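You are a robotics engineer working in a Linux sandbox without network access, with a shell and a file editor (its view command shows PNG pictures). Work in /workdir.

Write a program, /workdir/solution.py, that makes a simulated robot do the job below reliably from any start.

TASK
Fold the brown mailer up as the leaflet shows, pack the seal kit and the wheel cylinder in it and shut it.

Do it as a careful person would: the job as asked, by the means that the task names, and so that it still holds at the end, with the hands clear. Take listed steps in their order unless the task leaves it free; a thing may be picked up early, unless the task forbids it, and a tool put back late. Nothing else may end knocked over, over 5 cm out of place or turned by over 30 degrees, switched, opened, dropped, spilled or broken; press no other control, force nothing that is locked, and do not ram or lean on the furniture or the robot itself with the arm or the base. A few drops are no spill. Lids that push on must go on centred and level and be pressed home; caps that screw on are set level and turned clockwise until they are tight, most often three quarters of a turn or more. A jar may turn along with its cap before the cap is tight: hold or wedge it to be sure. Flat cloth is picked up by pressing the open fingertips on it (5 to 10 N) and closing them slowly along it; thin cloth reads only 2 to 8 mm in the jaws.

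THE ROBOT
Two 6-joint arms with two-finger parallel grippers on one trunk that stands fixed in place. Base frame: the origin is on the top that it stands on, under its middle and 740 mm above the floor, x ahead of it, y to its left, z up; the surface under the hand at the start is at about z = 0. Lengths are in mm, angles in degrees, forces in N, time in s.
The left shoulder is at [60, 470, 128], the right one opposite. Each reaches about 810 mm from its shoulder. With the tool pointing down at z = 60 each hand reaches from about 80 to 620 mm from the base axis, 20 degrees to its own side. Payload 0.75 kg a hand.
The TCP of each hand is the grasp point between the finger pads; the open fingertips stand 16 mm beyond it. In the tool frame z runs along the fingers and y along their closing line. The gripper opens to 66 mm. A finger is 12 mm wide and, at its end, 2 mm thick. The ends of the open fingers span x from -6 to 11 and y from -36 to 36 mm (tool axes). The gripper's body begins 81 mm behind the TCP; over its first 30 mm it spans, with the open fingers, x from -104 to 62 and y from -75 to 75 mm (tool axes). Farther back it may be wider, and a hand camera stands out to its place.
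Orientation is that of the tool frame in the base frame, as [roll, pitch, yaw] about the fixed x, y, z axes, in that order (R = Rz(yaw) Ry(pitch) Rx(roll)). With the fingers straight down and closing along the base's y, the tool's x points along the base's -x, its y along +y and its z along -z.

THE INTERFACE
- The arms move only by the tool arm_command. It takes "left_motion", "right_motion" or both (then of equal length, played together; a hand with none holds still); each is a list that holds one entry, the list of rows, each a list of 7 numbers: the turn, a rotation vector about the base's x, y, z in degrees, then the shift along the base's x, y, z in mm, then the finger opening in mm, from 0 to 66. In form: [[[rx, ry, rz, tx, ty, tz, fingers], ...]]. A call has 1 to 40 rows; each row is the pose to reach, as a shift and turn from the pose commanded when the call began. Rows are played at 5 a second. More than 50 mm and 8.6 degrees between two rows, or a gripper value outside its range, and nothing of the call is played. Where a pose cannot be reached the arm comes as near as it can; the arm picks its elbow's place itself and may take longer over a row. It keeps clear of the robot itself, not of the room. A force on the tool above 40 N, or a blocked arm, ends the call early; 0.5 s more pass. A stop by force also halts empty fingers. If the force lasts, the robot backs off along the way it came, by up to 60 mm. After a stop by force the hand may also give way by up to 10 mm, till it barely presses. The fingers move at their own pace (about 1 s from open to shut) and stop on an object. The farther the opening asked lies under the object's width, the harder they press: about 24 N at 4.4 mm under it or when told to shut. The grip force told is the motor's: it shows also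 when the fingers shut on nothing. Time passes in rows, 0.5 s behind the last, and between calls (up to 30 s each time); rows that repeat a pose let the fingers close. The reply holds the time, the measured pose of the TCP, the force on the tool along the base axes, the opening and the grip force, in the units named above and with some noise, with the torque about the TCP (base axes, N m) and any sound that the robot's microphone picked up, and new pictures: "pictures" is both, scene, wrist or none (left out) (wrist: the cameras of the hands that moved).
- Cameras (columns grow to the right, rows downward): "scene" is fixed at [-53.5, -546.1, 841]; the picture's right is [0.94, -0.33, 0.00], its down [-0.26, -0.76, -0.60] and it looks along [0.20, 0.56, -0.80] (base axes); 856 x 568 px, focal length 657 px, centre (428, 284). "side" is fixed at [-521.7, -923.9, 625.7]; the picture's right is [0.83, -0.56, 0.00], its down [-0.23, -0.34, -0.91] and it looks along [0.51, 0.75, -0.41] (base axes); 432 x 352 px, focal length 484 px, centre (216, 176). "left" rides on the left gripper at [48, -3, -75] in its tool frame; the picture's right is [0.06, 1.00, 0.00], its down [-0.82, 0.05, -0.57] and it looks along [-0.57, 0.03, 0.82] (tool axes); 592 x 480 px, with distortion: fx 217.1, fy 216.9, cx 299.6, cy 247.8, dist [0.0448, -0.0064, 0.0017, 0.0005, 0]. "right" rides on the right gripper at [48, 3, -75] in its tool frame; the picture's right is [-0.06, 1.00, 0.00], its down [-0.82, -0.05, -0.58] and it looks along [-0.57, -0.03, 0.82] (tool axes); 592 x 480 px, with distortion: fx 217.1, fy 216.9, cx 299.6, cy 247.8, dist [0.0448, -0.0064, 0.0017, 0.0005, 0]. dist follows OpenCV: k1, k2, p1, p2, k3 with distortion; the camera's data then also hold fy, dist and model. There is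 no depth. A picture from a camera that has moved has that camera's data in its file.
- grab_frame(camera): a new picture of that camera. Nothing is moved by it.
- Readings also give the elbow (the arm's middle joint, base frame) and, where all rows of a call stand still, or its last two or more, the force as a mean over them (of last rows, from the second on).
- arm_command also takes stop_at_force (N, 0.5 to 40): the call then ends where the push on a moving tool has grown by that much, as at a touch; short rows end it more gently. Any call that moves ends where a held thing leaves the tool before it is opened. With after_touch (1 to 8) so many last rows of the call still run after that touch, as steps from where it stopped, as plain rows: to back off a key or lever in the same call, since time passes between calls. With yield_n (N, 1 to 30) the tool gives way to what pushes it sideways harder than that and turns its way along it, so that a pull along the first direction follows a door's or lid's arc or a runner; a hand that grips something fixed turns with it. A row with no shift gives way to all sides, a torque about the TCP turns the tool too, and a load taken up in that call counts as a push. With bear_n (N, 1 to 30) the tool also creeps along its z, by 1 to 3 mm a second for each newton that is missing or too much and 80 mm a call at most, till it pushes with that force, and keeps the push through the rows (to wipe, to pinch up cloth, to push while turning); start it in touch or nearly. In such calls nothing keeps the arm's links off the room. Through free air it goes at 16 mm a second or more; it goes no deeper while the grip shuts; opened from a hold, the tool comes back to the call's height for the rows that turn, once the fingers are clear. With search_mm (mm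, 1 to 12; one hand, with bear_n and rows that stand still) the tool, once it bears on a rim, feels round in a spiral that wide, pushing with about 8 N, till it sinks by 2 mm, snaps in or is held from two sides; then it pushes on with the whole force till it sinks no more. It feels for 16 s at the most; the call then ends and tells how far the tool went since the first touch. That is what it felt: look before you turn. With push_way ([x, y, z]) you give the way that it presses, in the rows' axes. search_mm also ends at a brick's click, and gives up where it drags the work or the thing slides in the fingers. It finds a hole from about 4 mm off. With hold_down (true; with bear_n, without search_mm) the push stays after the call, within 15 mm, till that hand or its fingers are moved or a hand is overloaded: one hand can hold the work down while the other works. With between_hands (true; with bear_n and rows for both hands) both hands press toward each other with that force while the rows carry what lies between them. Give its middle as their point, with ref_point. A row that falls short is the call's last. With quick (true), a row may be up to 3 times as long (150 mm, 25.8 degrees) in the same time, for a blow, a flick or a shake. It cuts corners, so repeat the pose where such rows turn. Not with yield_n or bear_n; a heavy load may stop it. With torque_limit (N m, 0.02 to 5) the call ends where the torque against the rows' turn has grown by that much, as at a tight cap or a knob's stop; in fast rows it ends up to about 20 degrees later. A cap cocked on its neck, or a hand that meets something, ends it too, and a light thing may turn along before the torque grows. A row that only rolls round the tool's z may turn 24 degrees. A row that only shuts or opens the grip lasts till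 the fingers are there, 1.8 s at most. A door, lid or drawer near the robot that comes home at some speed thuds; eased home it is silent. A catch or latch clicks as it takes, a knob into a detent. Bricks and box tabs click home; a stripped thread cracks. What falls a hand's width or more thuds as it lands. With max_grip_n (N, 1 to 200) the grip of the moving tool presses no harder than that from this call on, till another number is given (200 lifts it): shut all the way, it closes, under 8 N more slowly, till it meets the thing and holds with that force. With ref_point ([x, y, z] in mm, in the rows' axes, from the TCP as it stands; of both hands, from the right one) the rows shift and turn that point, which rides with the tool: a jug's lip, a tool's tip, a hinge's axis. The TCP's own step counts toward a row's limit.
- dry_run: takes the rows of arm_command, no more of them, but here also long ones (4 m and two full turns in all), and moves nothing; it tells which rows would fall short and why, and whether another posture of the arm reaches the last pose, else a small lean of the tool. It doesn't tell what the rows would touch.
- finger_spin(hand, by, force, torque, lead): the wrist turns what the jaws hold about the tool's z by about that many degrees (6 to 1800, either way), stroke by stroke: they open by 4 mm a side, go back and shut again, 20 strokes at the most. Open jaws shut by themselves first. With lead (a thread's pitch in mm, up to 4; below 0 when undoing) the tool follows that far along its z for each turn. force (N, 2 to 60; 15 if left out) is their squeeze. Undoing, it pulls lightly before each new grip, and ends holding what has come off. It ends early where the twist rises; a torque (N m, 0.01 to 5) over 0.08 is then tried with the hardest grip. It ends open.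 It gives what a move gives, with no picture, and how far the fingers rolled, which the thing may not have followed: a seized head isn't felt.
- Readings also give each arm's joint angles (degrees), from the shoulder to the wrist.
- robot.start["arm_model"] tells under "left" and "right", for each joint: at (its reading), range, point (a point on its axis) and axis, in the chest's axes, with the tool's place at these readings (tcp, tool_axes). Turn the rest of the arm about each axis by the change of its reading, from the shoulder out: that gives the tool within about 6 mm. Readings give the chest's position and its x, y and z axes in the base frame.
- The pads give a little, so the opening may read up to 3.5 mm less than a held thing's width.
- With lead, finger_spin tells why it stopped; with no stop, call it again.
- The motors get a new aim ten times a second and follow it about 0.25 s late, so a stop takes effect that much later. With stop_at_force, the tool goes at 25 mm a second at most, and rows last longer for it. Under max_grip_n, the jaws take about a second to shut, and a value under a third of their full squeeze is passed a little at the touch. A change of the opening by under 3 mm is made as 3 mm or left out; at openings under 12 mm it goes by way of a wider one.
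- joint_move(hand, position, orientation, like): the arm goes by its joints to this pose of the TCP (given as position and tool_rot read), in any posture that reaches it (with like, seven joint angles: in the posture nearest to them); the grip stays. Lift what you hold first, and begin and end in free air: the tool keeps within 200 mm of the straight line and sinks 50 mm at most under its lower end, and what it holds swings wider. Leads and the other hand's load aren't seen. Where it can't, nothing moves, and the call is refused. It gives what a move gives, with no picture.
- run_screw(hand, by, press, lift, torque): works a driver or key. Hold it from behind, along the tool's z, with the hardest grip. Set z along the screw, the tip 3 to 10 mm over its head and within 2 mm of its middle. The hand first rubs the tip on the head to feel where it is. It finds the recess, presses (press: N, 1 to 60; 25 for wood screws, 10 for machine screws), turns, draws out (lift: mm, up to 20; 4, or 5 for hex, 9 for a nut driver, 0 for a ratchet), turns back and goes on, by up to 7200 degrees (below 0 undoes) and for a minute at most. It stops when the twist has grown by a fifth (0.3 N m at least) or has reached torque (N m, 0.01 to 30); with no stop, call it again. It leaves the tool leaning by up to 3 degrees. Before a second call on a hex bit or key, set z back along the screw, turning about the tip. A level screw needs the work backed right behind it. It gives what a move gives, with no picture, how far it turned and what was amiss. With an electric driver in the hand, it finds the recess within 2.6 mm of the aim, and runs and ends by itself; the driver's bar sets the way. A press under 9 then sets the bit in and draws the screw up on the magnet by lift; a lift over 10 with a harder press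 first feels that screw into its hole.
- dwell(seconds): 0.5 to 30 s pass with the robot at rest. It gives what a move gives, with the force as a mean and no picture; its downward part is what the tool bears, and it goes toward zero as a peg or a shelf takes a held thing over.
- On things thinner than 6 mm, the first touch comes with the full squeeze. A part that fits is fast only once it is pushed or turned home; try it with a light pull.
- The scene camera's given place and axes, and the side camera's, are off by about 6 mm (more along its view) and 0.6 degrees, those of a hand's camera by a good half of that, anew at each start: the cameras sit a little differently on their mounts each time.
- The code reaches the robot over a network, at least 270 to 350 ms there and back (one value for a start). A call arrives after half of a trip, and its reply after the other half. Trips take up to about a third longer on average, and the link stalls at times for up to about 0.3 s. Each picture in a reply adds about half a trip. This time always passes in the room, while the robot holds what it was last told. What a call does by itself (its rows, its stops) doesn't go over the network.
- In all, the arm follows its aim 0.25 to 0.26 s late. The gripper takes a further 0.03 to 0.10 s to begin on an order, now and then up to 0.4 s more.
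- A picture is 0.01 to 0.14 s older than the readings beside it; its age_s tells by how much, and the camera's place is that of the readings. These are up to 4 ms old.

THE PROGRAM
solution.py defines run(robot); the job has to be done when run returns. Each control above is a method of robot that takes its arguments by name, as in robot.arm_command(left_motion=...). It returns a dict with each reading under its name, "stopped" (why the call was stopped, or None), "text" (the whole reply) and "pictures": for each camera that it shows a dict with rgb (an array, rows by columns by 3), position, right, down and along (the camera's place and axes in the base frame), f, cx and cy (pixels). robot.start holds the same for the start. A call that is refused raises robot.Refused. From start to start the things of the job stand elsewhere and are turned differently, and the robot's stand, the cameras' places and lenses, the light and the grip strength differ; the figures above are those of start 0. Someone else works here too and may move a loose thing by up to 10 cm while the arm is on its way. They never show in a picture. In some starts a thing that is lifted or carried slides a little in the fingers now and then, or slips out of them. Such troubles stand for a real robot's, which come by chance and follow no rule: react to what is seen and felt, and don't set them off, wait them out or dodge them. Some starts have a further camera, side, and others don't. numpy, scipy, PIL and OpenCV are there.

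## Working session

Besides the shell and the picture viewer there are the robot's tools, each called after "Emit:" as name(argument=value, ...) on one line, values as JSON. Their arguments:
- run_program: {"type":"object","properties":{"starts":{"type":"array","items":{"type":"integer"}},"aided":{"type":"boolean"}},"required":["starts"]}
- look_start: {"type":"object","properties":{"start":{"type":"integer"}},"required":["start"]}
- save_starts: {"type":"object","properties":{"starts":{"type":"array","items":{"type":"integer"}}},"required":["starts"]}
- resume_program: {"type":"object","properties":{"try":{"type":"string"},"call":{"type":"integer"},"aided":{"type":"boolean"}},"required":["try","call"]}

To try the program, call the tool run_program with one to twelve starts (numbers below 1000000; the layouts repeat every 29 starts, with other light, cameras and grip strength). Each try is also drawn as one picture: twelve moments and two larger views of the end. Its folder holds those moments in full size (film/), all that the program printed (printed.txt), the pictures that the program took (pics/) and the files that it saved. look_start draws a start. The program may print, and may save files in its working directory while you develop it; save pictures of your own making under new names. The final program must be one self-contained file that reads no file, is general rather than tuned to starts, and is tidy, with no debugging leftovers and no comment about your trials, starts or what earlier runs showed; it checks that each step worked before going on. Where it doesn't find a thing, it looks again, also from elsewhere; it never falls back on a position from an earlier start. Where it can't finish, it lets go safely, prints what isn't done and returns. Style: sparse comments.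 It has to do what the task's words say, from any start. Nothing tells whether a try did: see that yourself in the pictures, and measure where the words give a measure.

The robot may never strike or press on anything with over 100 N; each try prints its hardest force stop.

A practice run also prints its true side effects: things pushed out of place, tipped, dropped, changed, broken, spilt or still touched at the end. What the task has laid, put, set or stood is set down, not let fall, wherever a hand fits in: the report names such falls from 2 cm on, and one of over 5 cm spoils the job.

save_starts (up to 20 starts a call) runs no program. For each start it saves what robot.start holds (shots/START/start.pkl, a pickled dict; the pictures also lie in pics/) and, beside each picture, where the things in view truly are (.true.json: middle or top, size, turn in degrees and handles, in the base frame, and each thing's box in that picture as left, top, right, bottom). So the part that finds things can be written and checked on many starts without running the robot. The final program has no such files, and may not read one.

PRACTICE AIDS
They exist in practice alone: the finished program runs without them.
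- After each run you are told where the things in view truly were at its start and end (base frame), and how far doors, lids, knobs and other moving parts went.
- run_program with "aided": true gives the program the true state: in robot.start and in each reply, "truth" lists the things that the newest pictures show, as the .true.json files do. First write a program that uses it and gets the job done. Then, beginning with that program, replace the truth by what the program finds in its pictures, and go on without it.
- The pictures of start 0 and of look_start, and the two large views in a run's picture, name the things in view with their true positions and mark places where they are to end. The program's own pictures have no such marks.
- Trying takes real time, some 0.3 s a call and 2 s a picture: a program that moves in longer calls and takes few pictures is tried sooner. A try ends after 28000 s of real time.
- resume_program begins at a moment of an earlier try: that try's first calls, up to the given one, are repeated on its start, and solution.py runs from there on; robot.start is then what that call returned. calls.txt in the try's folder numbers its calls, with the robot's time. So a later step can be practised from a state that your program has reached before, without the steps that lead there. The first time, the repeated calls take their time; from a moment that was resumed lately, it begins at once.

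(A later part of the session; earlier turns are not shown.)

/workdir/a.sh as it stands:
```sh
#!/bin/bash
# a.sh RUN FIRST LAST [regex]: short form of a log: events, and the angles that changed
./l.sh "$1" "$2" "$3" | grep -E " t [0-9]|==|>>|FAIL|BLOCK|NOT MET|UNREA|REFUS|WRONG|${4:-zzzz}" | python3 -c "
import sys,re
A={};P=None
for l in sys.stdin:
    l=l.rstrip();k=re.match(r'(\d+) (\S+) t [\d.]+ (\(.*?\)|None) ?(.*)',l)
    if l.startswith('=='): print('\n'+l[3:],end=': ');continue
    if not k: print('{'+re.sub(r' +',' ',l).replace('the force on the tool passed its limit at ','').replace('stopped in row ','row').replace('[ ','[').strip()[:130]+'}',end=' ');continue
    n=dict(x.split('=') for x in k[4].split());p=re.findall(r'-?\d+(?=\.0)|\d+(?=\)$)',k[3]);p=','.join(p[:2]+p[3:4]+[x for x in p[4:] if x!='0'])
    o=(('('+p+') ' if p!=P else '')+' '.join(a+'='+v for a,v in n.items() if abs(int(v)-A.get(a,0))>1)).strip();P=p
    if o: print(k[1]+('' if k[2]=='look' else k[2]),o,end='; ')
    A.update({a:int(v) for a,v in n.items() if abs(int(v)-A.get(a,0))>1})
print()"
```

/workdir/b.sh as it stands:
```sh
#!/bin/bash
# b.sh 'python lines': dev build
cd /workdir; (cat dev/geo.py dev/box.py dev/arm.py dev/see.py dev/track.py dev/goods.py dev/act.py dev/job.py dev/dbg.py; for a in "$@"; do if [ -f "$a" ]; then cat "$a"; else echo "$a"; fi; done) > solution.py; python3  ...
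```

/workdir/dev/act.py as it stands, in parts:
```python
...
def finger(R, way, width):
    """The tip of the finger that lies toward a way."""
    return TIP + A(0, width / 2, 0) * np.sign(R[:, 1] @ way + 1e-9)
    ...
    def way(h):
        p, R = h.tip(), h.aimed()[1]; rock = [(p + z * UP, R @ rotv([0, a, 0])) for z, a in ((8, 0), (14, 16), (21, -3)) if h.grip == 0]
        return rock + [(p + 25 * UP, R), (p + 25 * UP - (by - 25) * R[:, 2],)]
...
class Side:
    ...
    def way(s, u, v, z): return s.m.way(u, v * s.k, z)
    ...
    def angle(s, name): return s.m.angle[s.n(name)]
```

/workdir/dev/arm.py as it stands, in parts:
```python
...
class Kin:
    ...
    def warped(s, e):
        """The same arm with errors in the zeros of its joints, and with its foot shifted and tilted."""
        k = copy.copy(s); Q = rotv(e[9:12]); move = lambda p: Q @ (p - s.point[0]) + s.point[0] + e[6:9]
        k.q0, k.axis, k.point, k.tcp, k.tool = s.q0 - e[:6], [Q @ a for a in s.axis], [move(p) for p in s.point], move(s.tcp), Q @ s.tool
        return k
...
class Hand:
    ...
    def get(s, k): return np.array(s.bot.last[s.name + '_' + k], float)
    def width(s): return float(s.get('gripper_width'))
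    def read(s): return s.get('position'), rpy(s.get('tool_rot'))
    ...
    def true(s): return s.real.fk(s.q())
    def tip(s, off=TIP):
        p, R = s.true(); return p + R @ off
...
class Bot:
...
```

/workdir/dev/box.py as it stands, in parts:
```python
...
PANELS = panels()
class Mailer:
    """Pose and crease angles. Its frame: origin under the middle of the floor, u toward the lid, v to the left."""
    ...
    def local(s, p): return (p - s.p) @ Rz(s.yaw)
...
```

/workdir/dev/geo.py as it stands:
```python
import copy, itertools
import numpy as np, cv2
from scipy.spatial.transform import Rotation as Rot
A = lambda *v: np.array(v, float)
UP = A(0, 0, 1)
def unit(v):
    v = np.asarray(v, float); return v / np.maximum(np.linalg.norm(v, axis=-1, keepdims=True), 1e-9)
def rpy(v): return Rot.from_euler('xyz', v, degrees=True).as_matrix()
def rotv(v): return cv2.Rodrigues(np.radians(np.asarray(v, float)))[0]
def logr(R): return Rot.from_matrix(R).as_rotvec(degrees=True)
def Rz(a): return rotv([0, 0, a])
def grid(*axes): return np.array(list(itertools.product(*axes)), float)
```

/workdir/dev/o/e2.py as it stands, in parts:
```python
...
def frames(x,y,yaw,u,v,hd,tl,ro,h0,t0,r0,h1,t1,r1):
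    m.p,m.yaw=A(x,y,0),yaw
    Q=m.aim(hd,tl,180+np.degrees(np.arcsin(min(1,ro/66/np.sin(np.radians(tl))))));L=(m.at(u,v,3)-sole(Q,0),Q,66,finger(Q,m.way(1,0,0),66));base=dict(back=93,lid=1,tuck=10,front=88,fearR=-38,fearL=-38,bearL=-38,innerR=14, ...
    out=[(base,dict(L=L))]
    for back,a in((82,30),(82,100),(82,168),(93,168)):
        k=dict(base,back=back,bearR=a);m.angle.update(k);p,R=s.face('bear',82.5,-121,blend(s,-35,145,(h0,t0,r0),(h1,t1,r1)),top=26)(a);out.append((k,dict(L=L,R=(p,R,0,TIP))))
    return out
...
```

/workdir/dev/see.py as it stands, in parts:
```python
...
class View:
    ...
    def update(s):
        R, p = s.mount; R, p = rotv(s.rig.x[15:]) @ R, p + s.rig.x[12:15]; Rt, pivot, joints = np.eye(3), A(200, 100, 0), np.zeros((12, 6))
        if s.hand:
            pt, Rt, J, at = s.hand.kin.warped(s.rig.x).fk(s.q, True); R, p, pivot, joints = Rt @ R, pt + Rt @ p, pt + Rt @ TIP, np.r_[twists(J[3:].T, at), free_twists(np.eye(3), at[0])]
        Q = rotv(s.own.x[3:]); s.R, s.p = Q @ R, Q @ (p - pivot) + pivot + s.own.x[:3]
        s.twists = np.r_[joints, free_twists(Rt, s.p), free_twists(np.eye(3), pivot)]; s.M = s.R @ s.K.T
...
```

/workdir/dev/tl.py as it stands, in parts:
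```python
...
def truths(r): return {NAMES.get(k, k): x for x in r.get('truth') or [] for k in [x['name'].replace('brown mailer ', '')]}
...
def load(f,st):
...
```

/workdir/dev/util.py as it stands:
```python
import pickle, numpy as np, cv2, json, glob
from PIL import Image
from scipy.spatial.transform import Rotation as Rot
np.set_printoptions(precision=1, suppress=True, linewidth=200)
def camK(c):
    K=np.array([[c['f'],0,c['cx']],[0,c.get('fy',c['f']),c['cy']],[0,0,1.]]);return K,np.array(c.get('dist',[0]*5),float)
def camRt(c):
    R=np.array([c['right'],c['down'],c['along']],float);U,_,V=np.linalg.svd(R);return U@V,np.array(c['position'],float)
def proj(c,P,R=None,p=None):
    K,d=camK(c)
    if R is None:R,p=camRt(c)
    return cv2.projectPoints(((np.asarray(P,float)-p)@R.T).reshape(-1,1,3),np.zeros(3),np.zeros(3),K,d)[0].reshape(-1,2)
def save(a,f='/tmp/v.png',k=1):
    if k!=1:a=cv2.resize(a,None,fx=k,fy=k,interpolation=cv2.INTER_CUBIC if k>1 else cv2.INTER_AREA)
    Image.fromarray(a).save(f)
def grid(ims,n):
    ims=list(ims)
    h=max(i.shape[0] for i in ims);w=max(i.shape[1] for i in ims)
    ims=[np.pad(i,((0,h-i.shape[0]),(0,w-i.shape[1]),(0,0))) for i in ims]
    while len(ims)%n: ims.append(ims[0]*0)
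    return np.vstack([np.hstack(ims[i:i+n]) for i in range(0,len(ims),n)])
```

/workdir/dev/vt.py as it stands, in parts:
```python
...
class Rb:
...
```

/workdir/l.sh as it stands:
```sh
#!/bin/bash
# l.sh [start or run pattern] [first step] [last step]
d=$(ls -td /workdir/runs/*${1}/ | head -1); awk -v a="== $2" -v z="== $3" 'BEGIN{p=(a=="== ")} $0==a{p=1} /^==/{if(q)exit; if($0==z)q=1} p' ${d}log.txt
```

```bash
cd /workdir; for r in runs/079_* runs/080_* runs/081_*; do awk -v r=${r#runs/} '/^==/{s=$2} s~/side_over/ && /pinch [lr] tip|bear [lr] tip|click/{gsub(/ +/," "); if(/click/) printf "CLICK "; else {sub(/err.*F/,"F"); sub(/^[0-9]+ /,""); sub(/ tip/,""); printf "%s%s ", (/^pinch/?"\n" r " ":""), $0}}' $r/log.txt; done | sed 's/\. / /g; s/\.\]/]/g; s/\[ /[/g; s/bear [lr]/|/g; s/pinch //; s/_start/_/' | cut -c1-170
```

```text
080_1 r [-7.1 -87.1 24.2] F [7 -2 -11] w 21.0 | [-4 -83.7 24.1] F [-2 -15 22] w 24.5 | [-0.6 -82.8 15 ] F [-2 -19 27] w 26.2 
080_3 r [-11.6 -83.4 19.8] F [5 12 -7] w 8.6 CLICK | [-7.4 -82.8 13.4] F [-5 -8 18] w 10.5 
080_40 r [-10.5 -83.7 19.7] F [7 19 -0] w 8.8 CLICK | [-7.3 -83.4 8.5] F [-1 -3 17] w 10.1 
080_51 r [-8.5 -89.8 28.5] F [3 -8 -11] w 8.5 | [-6 -87.1 23.1] F [-2 -14 20] w 13.1 | [-0.9 -87.5 1.7] F [2 -14 24] w 12.0 
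080_51 l [-11.4 83.7 20 ] F [9 -20 -1] w 8.7 | [-8.9 83.5 8.2] F [-3 6 20] w 9.9 CLICK 
080_58 r [-10.1 -86 20.1] F [9 20 -3] w 8.4 CLICK | [-7.1 -84.7 15.2] F [-2 -6 17] w 9.9 
080_58 l [-10.2 83.9 21.1] F [8 -17 -0] w 8.7 CLICK | [-7.4 83.8 11.5] F [-4 6 21] w 9.9 
080_7 r [-10.1 -84 17.9] F [7 17 -4] w 8.6 CLICK | [-3.4 -83 6.1] F [-1 -2 15] w 10.1 
080_7 l [-10 88.7 19.5] F [7 -12 -9] w 8.4 | [-3.6 87.2 9.8] F [-2 13 26] w 10.1 
081_12 r [-10.4 -84.8 24.4] F [7 15 -4] w 8.8 CLICK | [-6.2 -76.1 17.7] F [-2 -3 13] w 10.3 
081_12 l [-8.9 84.4 21 ] F [0 -0 -5] w 10.1 CLICK | [-0.2 81.7 10.4] F [-2 12 22] w 10.1 
081_13 r [-11.6 -84.8 18.6] F [8 16 0] w 8.8 CLICK | [-10 -84 13.5] F [-3 -4 20] w 10.1 
081_13 l [-9.2 84.4 18.6] F [5 -12 -3] w 8.4 | [-3.8 83.4 11.8] F [-6 10 23] w 9.8 | [-0 81.6 10 ] F [-9 14 30] w 11.5 
081_13 l [-10.7 88.5 17.6] F [9 -14 0] w 10.8 | [-7 85 11.7] F [-3 5 22] w 14.3 | [-6.9 80.2 7.4] F [-6 10 28] w 18.9 
081_4 r [-12.3 -84.5 19.9] F [7 21 -4] w 8.7 CLICK | [-9.8 -83.7 15.3] F [-4 -3 20] w 10.1 
081_4 l [-9.8 84.2 21.6] F [4 -10 -4] w 12.3 CLICK | [-2.9 77.5 13.8] F [-2 3 26] w 10.4 
081_5 r [-9.5 -85.5 20.3] F [10 20 -2] w 9.0 CLICK | [-7 -84.7 11.9] F [-3 -8 18] w 10.1 
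081_5 l [-10.1 84.9 20.8] F [4 -13 -2] w 8.6 CLICK | [-2.5 83.8 6.5] F [-1 4 17] w 9.8 
081_8 r [-8.4 -84.6 25.1] F [7 19 2] w 20.6 | [-1.7 -78.9 24.4] F [1 6 23] w 21.0 | [1 -75.7 17.7] F [-2 1 25] w 20.8 
081_8 r [-8.8 -86 19.5] F [9 14 -2] w 8.8 | [-6.5 -84.9 19.3] F [-4 -6 26] w 9.3 CLICK | [-0.4 -83.1 14.1] F [-5 -12 24] w 11.0 
081_8 l [-10 83.5 20.6] F [8 -16 1] w 8.6 CLICK | [-7.3 83 11.5] F [-4 7 22] w 9.9 
081_80 r [-11.4 -85.4 20.1] F [11 22 -4] w 8.6 CLICK | [-9 -84.7 12.1] F [-1 -5 16] w 10.1 
081_80 l [-11.5 90.4 21.4] F [6 -12 -4] w 8.6 | [-5.5 81.4 10.8] F [2 -1 19] w 10.1 | [-4.5 79.4 10.4] F [-4 7 28] w 11.0 
081_80 l [-9 82.9 20 ] F [11 -15 -10] w 20.4 | [0.2 76.5 18.8] F [-8 9 24] w 24.5 | [4.3 75.2 14 ] F [-9 6 25] w 30.2 
081_9 r [-11.3 -84.3 17.5] F [10 22 1] w 8.6 CLICK | [-8.2 -83.4 10.7] F [-4 -10 19] w 10.1 
081_9 l [-9 85.4 19.8] F [9 -13 -5] w 8.6 CLICK | [-4.4 85.3 3.1] F [1 4 16] w 9.7 
```

```bash
cd /workdir; for r in runs/07[89]_* runs/080_*; do awk -v r=${r#runs/} '/^==/{s=$2} s~/side_over/ && /^[0-9]+ (pinch|bear) t /{e=substr(s,length(s)); printf "%s %s %s:", r, e, $2; for(i=5;i<=NF;i++) if($i ~ e"=" && $i !~ /wing/ || $i ~ /^(front|back)=/) printf " %s", $i; print ""} s~/side_over/ && /click/{print "   click"}' $r/log.txt; done | cut -c1-150 | head -50; cat dev/tab.py
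```

```text
078_start14 R pinch: front=82 back=82 fearR=90 bearR=90 outerR=90 topR=70 innerR=110
080_start1 R pinch: front=88 back=88 fearR=89 bearR=89 outerR=89 topR=92 innerR=71
080_start3 R pinch: front=88 back=88 fearR=90 bearR=90 outerR=90 topR=70 innerR=110
   click
080_start40 R pinch: front=87 back=87 fearR=90 bearR=90 outerR=90 topR=70 innerR=110
   click
080_start51 R pinch: front=84 back=89 fearR=90 bearR=90 outerR=90 topR=71 innerR=110
080_start51 L pinch: front=83 back=84 fearL=90 bearL=90 outerL=90 topL=70 innerL=110
   click
080_start58 R pinch: front=88 back=88 fearR=90 bearR=90 outerR=90 topR=69 innerR=111
   click
080_start58 L pinch: front=89 back=89 fearL=90 bearL=90 outerL=90 topL=70 innerL=111
   click
080_start7 R pinch: front=88 back=88 fearR=90 bearR=90 outerR=90 topR=69 innerR=111
   click
080_start7 L pinch: front=89 back=89 fearL=90 bearL=90 outerL=90 topL=58 innerL=122
import pickle,glob,sys,numpy as np
S=np.sin;C=np.cos
for pat in sys.argv[1:]:
  for f in sorted(glob.glob('/workdir/runs/'+pat+'.pkl')):
    if 'state' in f: continue
    r,l=pickle.load(open(f,'rb'));T={t['name']:t.get('now') for t in r['truth']}
    for s in('right','left'):
        a=[T.get('brown mailer %s %s'%(s,k)) for k in('outer wall','wall top','inner wall')]
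        if None in a or a[2]<45: continue
        c=np.radians(np.cumsum(a));L=np.array([65,6.8,65.4]);print(f[14:17],f[25:-4],a,'tab v %.2f z %.2f'%(88.2+L@C(c),1.5+L@S(c)),'w',l[s+'_gripper_width'])
```

```bash
cd /workdir; ./a.sh t8 wingR wingL "wall [lr]" | cut -c1-1300; ./a.sh t12 wingR tuck_down "wall [lr]" | sed 's/{WRONG\[[^]]*\]} //g; s/{WRONG [^]]*\]} //g' | cut -c1-1300;  for s in 4 5 9; do ./a.sh t$s wingR close "wall [lr]|shut" | tr '\n' ' ' | cut -c1-1200; echo; done
```

```text
wingR: 736 (265,59,2) front=89 back=89 lid=-12 tuck=16 fearL=90 bearL=90 outerL=90 topL=80 innerL=99 topR=82; {740 wall l tip [-6.3 83.1 44.3] err [1.9 -0.9 -0.5] F [-3. 1. 15.] w 8.5} 743 (266,60,2) innerL=101 fearR=90 innerR=97; 762 (266,59,2) back=91 lid=-6 bearR=90 wingR=94; 
wingL: 771 outerR=90; {776 wall r tip [-7.8 -83.5 43.1] err [1.5 1.1 -0.8] F [-2. 4. 17.] w 8.5} 779 (267,60,2) innerL=99; 798 (267,61,2) lid=-4 wingL=8; {NOT MET {'wingL': 9}} 817 (267,62,2); {NOT MET {'wingL': 9}} {NOT MET {'wingL': 9}} {NOT MET {'wingL': 10}} {FAILED wingL} 

wingR: 647 (280,49,-3) front=89 back=89 lid=-12 tuck=16 fearL=90 bearL=90 outerL=90 topL=82 innerL=97 topR=82; {653 wall l tip [-3.9 81.7 44.1] err [4.1 -1.8 0.1] F [-3. 2. 16.] w 8.8} 656 (283,45,-3) fearR=90 innerR=97; 675 (283,43,-4,1) back=91 lid=-9 topL=84 bearR=90 wingR=94; 
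wingL: 684 (277,47,-1) outerR=90; {690 wall r tip [-7. -78.7 43.2] err [1. 4.8 -0.8] F [-1. 4. 17.] w 8.8} 693 (277,51,0); 712 (277,54,1,2) lid=-7 wingL=95 topR=84; 
tuck_down: 721 (266,48,-4); 735 (342,36,-7) lid=20 tuck=22; {WRONG [-5.3 3.6 1. ] lid=3/20 tuck=59/22} {BLOCKED Lost} {WRONG [-5.4 3.7 1.1] lid=6/20 tuck=32/22} 749 (344,39,-7); {WRONG [-5.5 3.3 1. ] back=96/91 lid=10/20} 761 (269,56,-1) wingR=88; 767 (269,55,0) lid=18; 781 (314,55,-2) lid=23; {WRONG [-12.4 3.7 1.2] front=96/90 lid=15/23 tuck=45/22} {BLOCKED Lost} {WRONG [-5.1 3.4 1.2] tuck=32/22} {WRONG [-5.6 3.5 1.2] lid=16/23 tuck=33/22} 809 (326,55,-2); {NOT MET {'tuck': 25}} 814 (335,79,-4); 826 (286,55,-1) tuck=20 topR=82; 843 (257,54,-1) lid=21; 859 (267,59,-1); 865 (269,57,1) lid=18; 879 (283,55,1) lid=24 tuck=22; {NOT MET {'tuck': 21}} {FAILED tuck_down} 
 wingR: 630 (275,49,-1) front=89 back=89 lid=-12 tuck=16 fearL=89 bearL=89 outerL=90 topL=82 innerL=97 topR=80; {635 wall l tip [-6.5 82.9 43.5] err [1.7 -0.5 -0.1] F [-3. 1. 13.] w 8.7} 638 (276,47,-1) fearR=90 innerR=99; 657 (275,46,-2) back=91 lid=-9 topL=84 bearR=90 wingR=94;  wingL: 666 (273,46,-2) outerR=90; {671 wall r tip [-6.5 -82.6 42.9] err [2. 0.8 -0.9] F [-3. -2. 14.] w 8.7} 674 (273,46,-1); {WRONG [2.1 -0.7 -0.3] front=93/89} 693 (274,47,-1) lid=-6 wingL=94;  tuck_down: 716 (274,46,-1) tuck=70;  close: {739 shut l tip [-53.9 9.6 72.9] err [-0.4 0.2 6.4] F [1. 1. 14.] w 65.0} 744 (273,48,-3) lid=92 tuck=88;  

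 wingR: 685 (274,65,-1) front=89 back=89 lid=-13 tuck=16 fearL=90 bearL=90 outerL=90 topL=81 innerL=98 topR=82; {690 wall l tip [-6.6 82.4 42.8] err [1.6 -1.4 -0.5] F [-4. 2. 14.] w 8.6} 693 (275,63,-1) fearR=90 innerR=97; 712 (274,63,-1) back=91 lid=-10 wingR=94;  wingL: 721 (273,63,-1) bearR=90 outerR=90; {727 wall r tip [-5.6 -80.4 43.9] err [2.4 3.1 -0.1] F [-2. 3. 16.] w 9.0} 730 (274,67,0) innerR=99; 749 (274,68,0) lid=-8 wingL=94;  tuck_down: 758 (265,64,-4); 772 lid=-3 tuck=69;  close: {795 shut l tip [-54.2 8.4 73.2] err [4.4 0.2 8.1] F [3. 3. 18.] w 65.1} 800 (265,63,-4) lid=92 tuck=88;  

 wingR: 794 (268,57,0) front=89 back=89 lid=-12 tuck=15 bearL=90 outerL=90 topL=81 innerL=99 fearR=90 topR=81; {798 wall l tip [-5.9 82.9 44.1] err [2.2 -0.7 -0.8] F [-3. 3. 12.] w 8.6} 801 (270,55,0) fearL=90 innerR=99; 820 (269,54,0) back=91 lid=-8 wingR=94;  wingL: 829 bearR=90 outerR=90; {WRONG [2.2 -2.2 -0.2] front=93/90} {834 wall r tip [-5.2 -82.2 43.2] err [2. 1.4 -1.1] F [-2. -3. 16.] w 8.3} 837 (270,55,0); 856 (271,55,1) lid=-6 wingL=95;  tuck_down: 865 (270,55,0); 879 (270,54,0) tuck=68;  close: {902 shut l tip [-53.3 8.7 72.6] err [2.5 -3.5 8.9] F [4. -1. 16.] w 65.2} 907 (272,54,-1) lid=92 tuck=88;  
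```

```bash
cd /workdir; cat rs.py; ./b.sh "WATCH=True; STOP='wingL'" "_p = perform
def perform(b, step, end, goal): step(b, Side(b, end))"; ./rs.py 081_start8 wingR
```

```text
#!/usr/bin/env python3
"""rs.py RUNNO STEP: arm a resume from the state saved after STEP (no args: disarm)"""
import sys,os,glob,pickle,shutil
if len(sys.argv)<2:
    if os.path.exists('/workdir/resume.pkl'): os.remove('/workdir/resume.pkl')
else:
    d=glob.glob('/workdir/runs/%03d*'%int(sys.argv[1]))[0];shutil.copy(f'{d}/state_{sys.argv[2]}.pkl','/workdir/resume.pkl')
    print('try',os.path.basename(d),'call',pickle.load(open('/workdir/resume.pkl','rb'))['n'])Traceback (most recent call last):
  File "/workdir/./rs.py", line 7, in <module>
    d=glob.glob('/workdir/runs/%03d*'%int(sys.argv[1]))[0];shutil.copy(f'{d}/state_{sys.argv[2]}.pkl','/workdir/resume.pkl')
                                      ~~~^^^^^^^^^^^^^
ValueError: invalid literal for int() with base 10: '081_start8'
```

```bash
cd /workdir; sed -i "s#glob.glob('/workdir/runs/%03d\*'%int(sys.argv\[1\]))\[0\]#sorted(glob.glob('/workdir/runs/'+sys.argv[1]+'*'))[0]#" rs.py; ./rs.py 081_start8 wingR; tail -3 runs/081_start8/calls.txt | cut -c1-100
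```

```text
try 081_start8 call 762
863 1391.7 s joint_move
864 1394.4 s arm_command
865 1395.4 s joint_move
```

Emit:
resume_program(try="081_start8", call=762, aided=true)

```text
start 8: the program ran to its end; ended at 1308 s after 58 calls; force stops 1, the hardest at 40 N; side effects: none; picture: runs/082_start8/film.png
truly, at the start (base frame, mm): brown mailer middle [110.0, 201.0, 2.0], turned -124.0 degrees; seal kit middle [138.0, -207.0, 20.0], turned -108.0 degrees; brown mailer inside top [114.0, 198.0, 3.0], turned -124.0 degrees; wheel cylinder middle [47.0, -177.0, 25.0], turned -108.0 degrees; brown mailer tuck flap middle [313.0, 63.0, 2.0], turned to -0.0 degrees (shut 90.0, open 0.0); brown mailer right lid wing middle [191.0, 24.0, 2.0], turned to 0.0 degrees (shut 90.0, open 0.0); brown mailer lid middle [248.0, 107.0, 2.0], turned to -0.0 degrees (shut 90.0, open 0.0); brown mailer right back ear middle [118.0, 65.0, 2.0], turned to 0.0 degrees (shut 90.0, open 0.0); brown mailer back wall middle [180.0, 153.0, 2.0], turned to -0.0 degrees (shut 90.0, open 0.0); brown mailer left lid wing middle [304.0, 191.0, 2.0], turned to 0.0 degrees (shut 90.0, open 0.0); brown mailer left back ear middle [239.0, 243.0, 2.0], turned to 0.0 degrees (shut 90.0, open 0.0); brown mailer right outer wall middle [43.0, 100.0, 2.0], turned to -0.0 degrees (shut 90.0, open 0.0); brown mailer left inner wall middle [218.0, 359.0, 2.0], turned to -0.0 degrees (shut 90.0, open 0.0); box leaflet middle [599.0, 78.0, 133.0], turned -97.0 degrees; goods board middle [95.0, -192.0, 6.0], turned -108.0 degrees; brown mailer left wall top middle [198.0, 331.0, 2.0], turned to -0.0 degrees (shut 90.0, open 0.0)
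truly, at the end (base frame, mm): brown mailer middle [267.0, 62.0, 2.0], turned -88.0 degrees; seal kit middle [268.0, 42.0, 11.0], turned 2.0 degrees; brown mailer inside top [271.0, 62.0, 3.0], turned -88.0 degrees; wheel cylinder middle [263.0, 93.0, 16.0], turned -5.0 degrees; brown mailer left lid wing middle [313.0, 164.0, 116.0], turned to 8.1 degrees (shut 90.0, open 0.0); brown mailer right lid wing middle [299.0, -12.0, 117.0], turned to 94.2 degrees (shut 90.0, open 0.0); brown mailer right wall top middle [270.0, -23.0, 67.0], turned to 82.0 degrees (shut 90.0, open 0.0); brown mailer tuck flap middle [317.0, 64.0, 194.0], turned to 15.7 degrees (shut 90.0, open 0.0); brown mailer right front ear middle [241.0, -24.0, 33.0], turned to 89.5 degrees (shut 90.0, open 0.0); brown mailer left wall top middle [264.0, 147.0, 67.0], turned to 80.6 degrees (shut 90.0, open 0.0); brown mailer front wall middle [216.0, 60.0, 34.0], turned to 89.6 degrees (shut 90.0, open 0.0); brown mailer right inner wall middle [270.0, -20.0, 36.0], turned to 97.3 degrees (shut 90.0, open 0.0); brown mailer lid middle [320.0, 64.0, 116.0], turned to -4.3 degrees (shut 90.0, open 0.0); brown mailer right outer wall middle [270.0, -27.0, 34.0], turned to 89.6 degrees (shut 90.0, open 0.0); brown mailer left back ear middle [292.0, 148.0, 32.0], turned to 89.5 degrees (shut 90.0, open 0.0); brown mailer left outer wall middle [264.0, 150.0, 34.0], turned to 89.6 degrees (shut 90.0, open 0.0)
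truly, parts that move: brown mailer tuck flap turns from 90 (shut) to 0 (open) degrees: -0 at the start, -0 to 37.5 on the way, 15.7 at the end; brown mailer right lid wing turns from 90 (shut) to 0 (open) degrees: 0 at the start, -13 to 172 on the way, 94.2 at the end; brown mailer lid turns from 90 (shut) to 0 (open) degrees: -0 at the start, -32.2 to 11.9 on the way, -4.3 at the end; brown mailer right back ear turns from 90 (shut) to 0 (open) degrees: 0 at the start, -77.4 to 161.1 on the way, 89.5 at the end; brown mailer back wall turns from 90 (shut) to 0 (open) degrees: -0 at the start, -0 to 163.1 on the way, 91.1 at the end; brown mailer left lid wing turns from 90 (shut) to 0 (open) degrees: 0 at the start, -7.2 to 86.9 on the way, 8.1 at the end; brown mailer left back ear turns from 90 (shut) to 0 (open) degrees: 0 at the start, -77.4 to 160.8 on the way, 89.5 at the end; brown mailer right outer wall turns from 90 (shut) to 0 (open) degrees: -0 at the start, -0.2 to 90.4 on the way, 89.6 at the end
```

```bash
cd /workdir; ./a.sh 082_start8 wingL wingL | cut -c1-900; ls runs/082_start8/*steer* | sed -n '4p;5p;6p;7p;8p;9p;11p;12p' | xargs -n1 basename | sed 's/.pkl//' | xargs ./v.py @082 w=400 n=4
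```

```text
wingL: 771 (266,59,2) front=90 back=91 lid=-6 tuck=16 fearL=90 topL=80 fearR=90 bearR=90 wingR=94 outerR=90 topR=82 innerR=97; 779 (267,60,2) innerL=99; 782ready bearL=90; 784steer wingL=10 outerL=90; 786steer (267,61,2) wingL=29; 788steer wingL=44; 790steer wingL=55; 792steer wingL=72; 794steer wingL=87; 796steer wingL=44; 802steer (268,61,2) lid=-4 wingL=40; 804steer lid=-2 wingL=27; 806steer wingL=20; 808pinch (267,62,2) wingL=-7; 812 lid=-4 wingL=8; 
```

View /tmp/v.png

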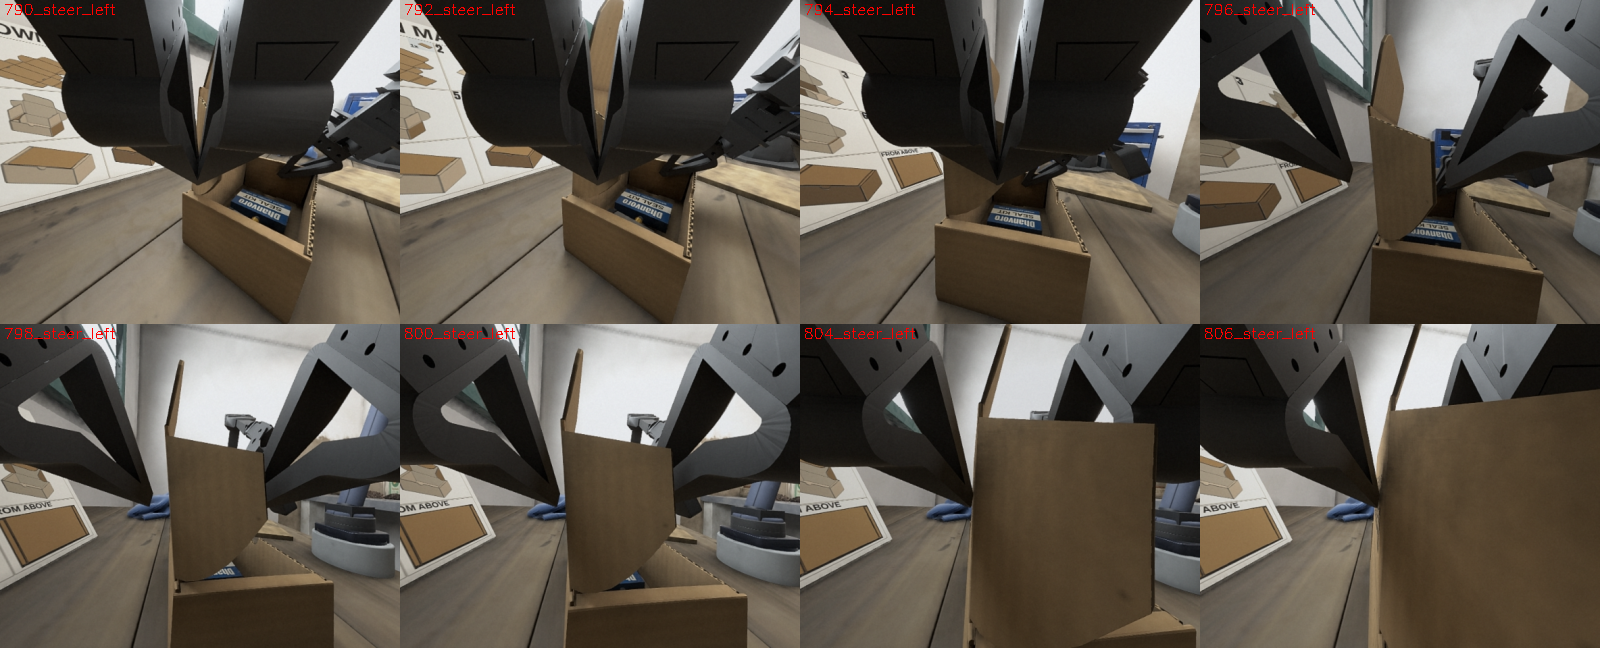

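```bash
cd /workdir; grep -E "steer|ready" runs/082_start8/log.txt | grep -oE "^[0-9]+|(lid|wingL|back)=[-0-9]+" | tr '\n' ' '; echo; for r in runs/07[3-7]*; do grep -qE "== wing" $r/log.txt && { echo $r; awk '/^==/{s=$2} s~/^wing/' $r/log.txt | grep -oE "^== \w+|^[0-9]+ \w+ t|(lid|wing[LR])=[-0-9]+" | sed 's/^[0-9]* \(.\).* t/|/' | tr '\n' ' ' | cut -c1-1100; echo; }; done
```

```text
782 back=91 lid=-6 784 back=91 wingL=10 786 wingL=29 788 wingL=44 790 wingL=55 792 wingL=72 794 wingL=87 796 lid=-7 wingL=44 798 lid=-7 wingL=44 800 lid=-7 wingL=44 802 lid=-4 wingL=40 804 lid=-2 wingL=27 806 wingL=20 
runs/073_start0
== wingR | lid=-8 wingR=-2 | lid=16 wingR=17 | lid=18 wingR=14 | lid=23 wingR=14 | lid=26 wingR=14 | lid=26 wingR=14 | lid=22 wingR=9 | lid=10 wingR=7 | lid=3 wingR=2 == wingL | lid=3 wingR=2 | wingL=29 wingR=2 | lid=23 wingL=23 wingR=2 | lid=32 wingL=15 wingR=2 | lid=32 wingL=12 wingR=2 | lid=29 wingL=12 wingR=2 | lid=24 wingL=14 wingR=2 | lid=9 wingL=13 wingR=2 | lid=7 wingL=12 wingR=2 

runs/074_start0
== wingR | lid=-8 wingR=-2 | wingR=11 | wingR=24 | wingR=35 | wingR=50 | wingR=74 | wingR=86 | lid=-10 wingR=92 | lid=-11 wingR=92 | lid=-9 wingR=105 | lid=-8 wingR=118 | lid=-6 wingR=135 | lid=-4 wingR=149 | wingR=172 | lid=-6 wingR=96 == wingL | lid=-7 wingR=96 | wingL=7 wingR=96 | wingL=17 wingR=96 | wingL=27 wingR=96 | wingL=41 wingR=96 | wingL=66 wingR=96 | lid=5 wingL=82 wingR=96 | lid=-3 wingL=88 wingR=96 | lid=-2 wingL=87 wingR=96 | lid=-2 wingL=102 wingR=96 | lid=-4 wingL=116 wingR=96 | lid=-5 wingL=133 wingR=96 | lid=-6 wingL=147 wingR=96 | lid=-2 wingL=172 wingR=96 | lid=-4 wingL=95 wingR=96 
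```

```bash
cd /workdir/dev; cat > x10.py <<'EOF'
from tl import *
exec(open('/workdir/dev/act.py').read())
run,src,cam=sys.argv[1:4]; st=pickle.load(open(glob.glob('/workdir/runs/'+src)[0]+'/state_start.pkl','rb')); ang={}
for f in sorted(glob.glob('/workdir/runs/%s/*_%s.pkl'%(run,cam))):
    r,last=pickle.load(open(f,'rb')); T=truths(r); ang.update({k:T[k]['now'] for k in PANELS if 'now' in T.get(k,{})})
    if 'look' in f: continue
    b=Bot(Rb(dict(last,arm_model=st['arm_model']))); h=b.L if cam=='left' else b.R; h.real=h.kin.warped(st['rigs'][cam]); m=Mailer(); vars(m).update(last['box']); m.angle.update(ang)
    name='wing'+cam[0].upper(); F,t=m.frames()[name]; R=h.true()[1]; p=h.tip(finger(R,m.way(-1,0,0),h.width()))
    print(os.path.basename(f)[:9],'finger in box',m.local(p),'on wing',(p-t)@F,'w',h.width(),'lid',T.get('lid',{}).get('now'),'wing',ang[name],'F',h.get('force'))
EOF
python3 x10.py 082_start8 081_start8 left
```

```text
784_steer finger in box [ 54.1 119.3 109.4] on wing [159.6 118.6  -5.9] w 0.0 lid None wing 10.4 F [12.7 -5.1 -2.4]
786_steer finger in box [ 37.8 118.4 107.6] on wing [156.3 121.1  -4.7] w 0.0 lid None wing 29.4 F [12.2 -4.8 -1.1]
788_steer finger in box [ 28.1 115.4 106.6] on wing [154.4 122.5  -6.9] w 0.0 lid None wing 44.4 F [ 2.2  1.8 -7.8]
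790_steer finger in box [ 18.2 110.1 105.9] on wing [152.7 125.1  -5.5] w 0.0 lid None wing 55.3 F [-1.2  7.4 -5.5]
792_steer finger in box [ 10.1  95.3 105.7] on wing [151.8 124.2  -2.8] w 0.0 lid None wing 72.4 F [-5.9 10.9 -2.5]
794_steer finger in box [  8.7  83.3 108.1] on wing [154.  122.6  -2.2] w 0.0 lid None wing 86.8 F [-0.3  0.   5.3]
796_steer finger in box [  7.1  81.5 117.3] on wing [162.7 113.9  32.6] w 64.2 lid -6.9 wing 44.5 F [-10.6   5.5  -1. ]
798_steer finger in box [  8.5  80.4 116.8] on wing [162.4 112.1  32.4] w 64.2 lid -6.9 wing 44.5 F [-10.6   4.6   0.3]
800_steer finger in box [ 11.4  70.7 117.6] on wing [163.4 103.2  37.1] w 54.2 lid -6.9 wing 44.5 F [-10.1   7.9   1.4]
802_steer finger in box [ 13.8  61.5 117. ] on wing [165.4  89.9  41.1] w 45.3 lid -3.6 wing 40.0 F [-8.7  8.6  1. ]
804_steer finger in box [ 20.5  49.7 117.4] on wing [166.8  66.8  41.2] w 35.5 lid -2.1 wing 27.3 F [-8.9  9.1  0.9]
806_steer finger in box [ 28.   43.  116.4] on wing [166.3  53.   34.4] w 26.9 lid -1.4 wing 20.3 F [-7.8 10.1 -0.5]
808_pinch finger in box [ 46.7  41.3 117.9] on wing [168.   41.2   0.5] w 5.8 lid -0.9 wing -7.1 F [-5.3  1.  -0.5]
```

```bash
cd /workdir; ./rs.py; ls dev runs | head -120; wc -l dev/*.py; cat b.sh
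```

```text
dev:
act.py
arm.py
box.py
c.py
cal1.pkl
cal4.py
chk.py
dbg.py
e10.py
ed.py
geo.py
goods.py
job.py
lay.py
lib0.py
o
old
plan.py
see.py
t1.py
t2.py
t3.py
tab.py
tl.py
track.py
tt.py
util.py
vt.py
x1.py
x10.py
x2.py
x3.py
x4.py
x5.py
x6.py
x7.py
x8.py
x9.py

runs:
003_start21
004_start0
004_start18
004_start21
005_start0
006_start0
007_start0
008_start9
009_start0
010_start0
011_start0
012_start0
013_start0
014_start0
015_start0
016_start0
017_start0
018_start0
019_start0
020_start0
021_start0
022_start0
023_start0
024_start0
025_start0
026_start0
027_start0
028_start0
029_start0
030_start0
031_start0
032_start0
033_start0
034_start0
035_start0
036_start0
037_start0
038_start0
039_start0
040_start0
041_start0
042_start0
043_start0
044_start0
045_start0
046_start0
047_start0
048_start0
049_start0
050_start0
051_start0
052_start0
053_start0
054_start0
055_start0
056_start0
057_start0
058_start0
059_start0
060_start0
061_start0
062_start0
063_start0
064_start0
065_start0
066_start0
067_start0
068_start0
069_start0
070_start0
071_start0
072_start0
073_start0
074_start0
075_start0
076_start10
076_start14
076_start21
076_start6
   107 dev/act.py
   165 dev/arm.py
    35 dev/box.py
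    12 dev/c.py
    30 dev/cal4.py
    49 dev/chk.py
    90 dev/dbg.py
    13 dev/e10.py
    15 dev/ed.py
    12 dev/geo.py
    30 dev/goods.py
   418 dev/job.py
    15 dev/lay.py
    71 dev/lib0.py
    72 dev/plan.py
   170 dev/see.py
     8 dev/t1.py
    14 dev/t2.py
    30 dev/t3.py
    10 dev/tab.py
    22 dev/tl.py
    58 dev/track.py
    42 dev/tt.py
    21 dev/util.py
    24 dev/vt.py
     6 dev/x1.py
     9 dev/x10.py
    17 dev/x2.py
    11 dev/x3.py
    34 dev/x4.py
    16 dev/x5.py
    11 dev/x6.py
    15 dev/x7.py
    11 dev/x8.py
     8 dev/x9.py
  1671 total
#!/bin/bash
# b.sh 'python lines': dev build
cd /workdir; (cat dev/geo.py dev/box.py dev/arm.py dev/see.py dev/track.py dev/goods.py dev/act.py dev/job.py dev/dbg.py; for a in "$@"; do if [ -f "$a" ]; then cat "$a"; else echo "$a"; fi; done) > solution.py; python3 -m py_compile solution.py
```

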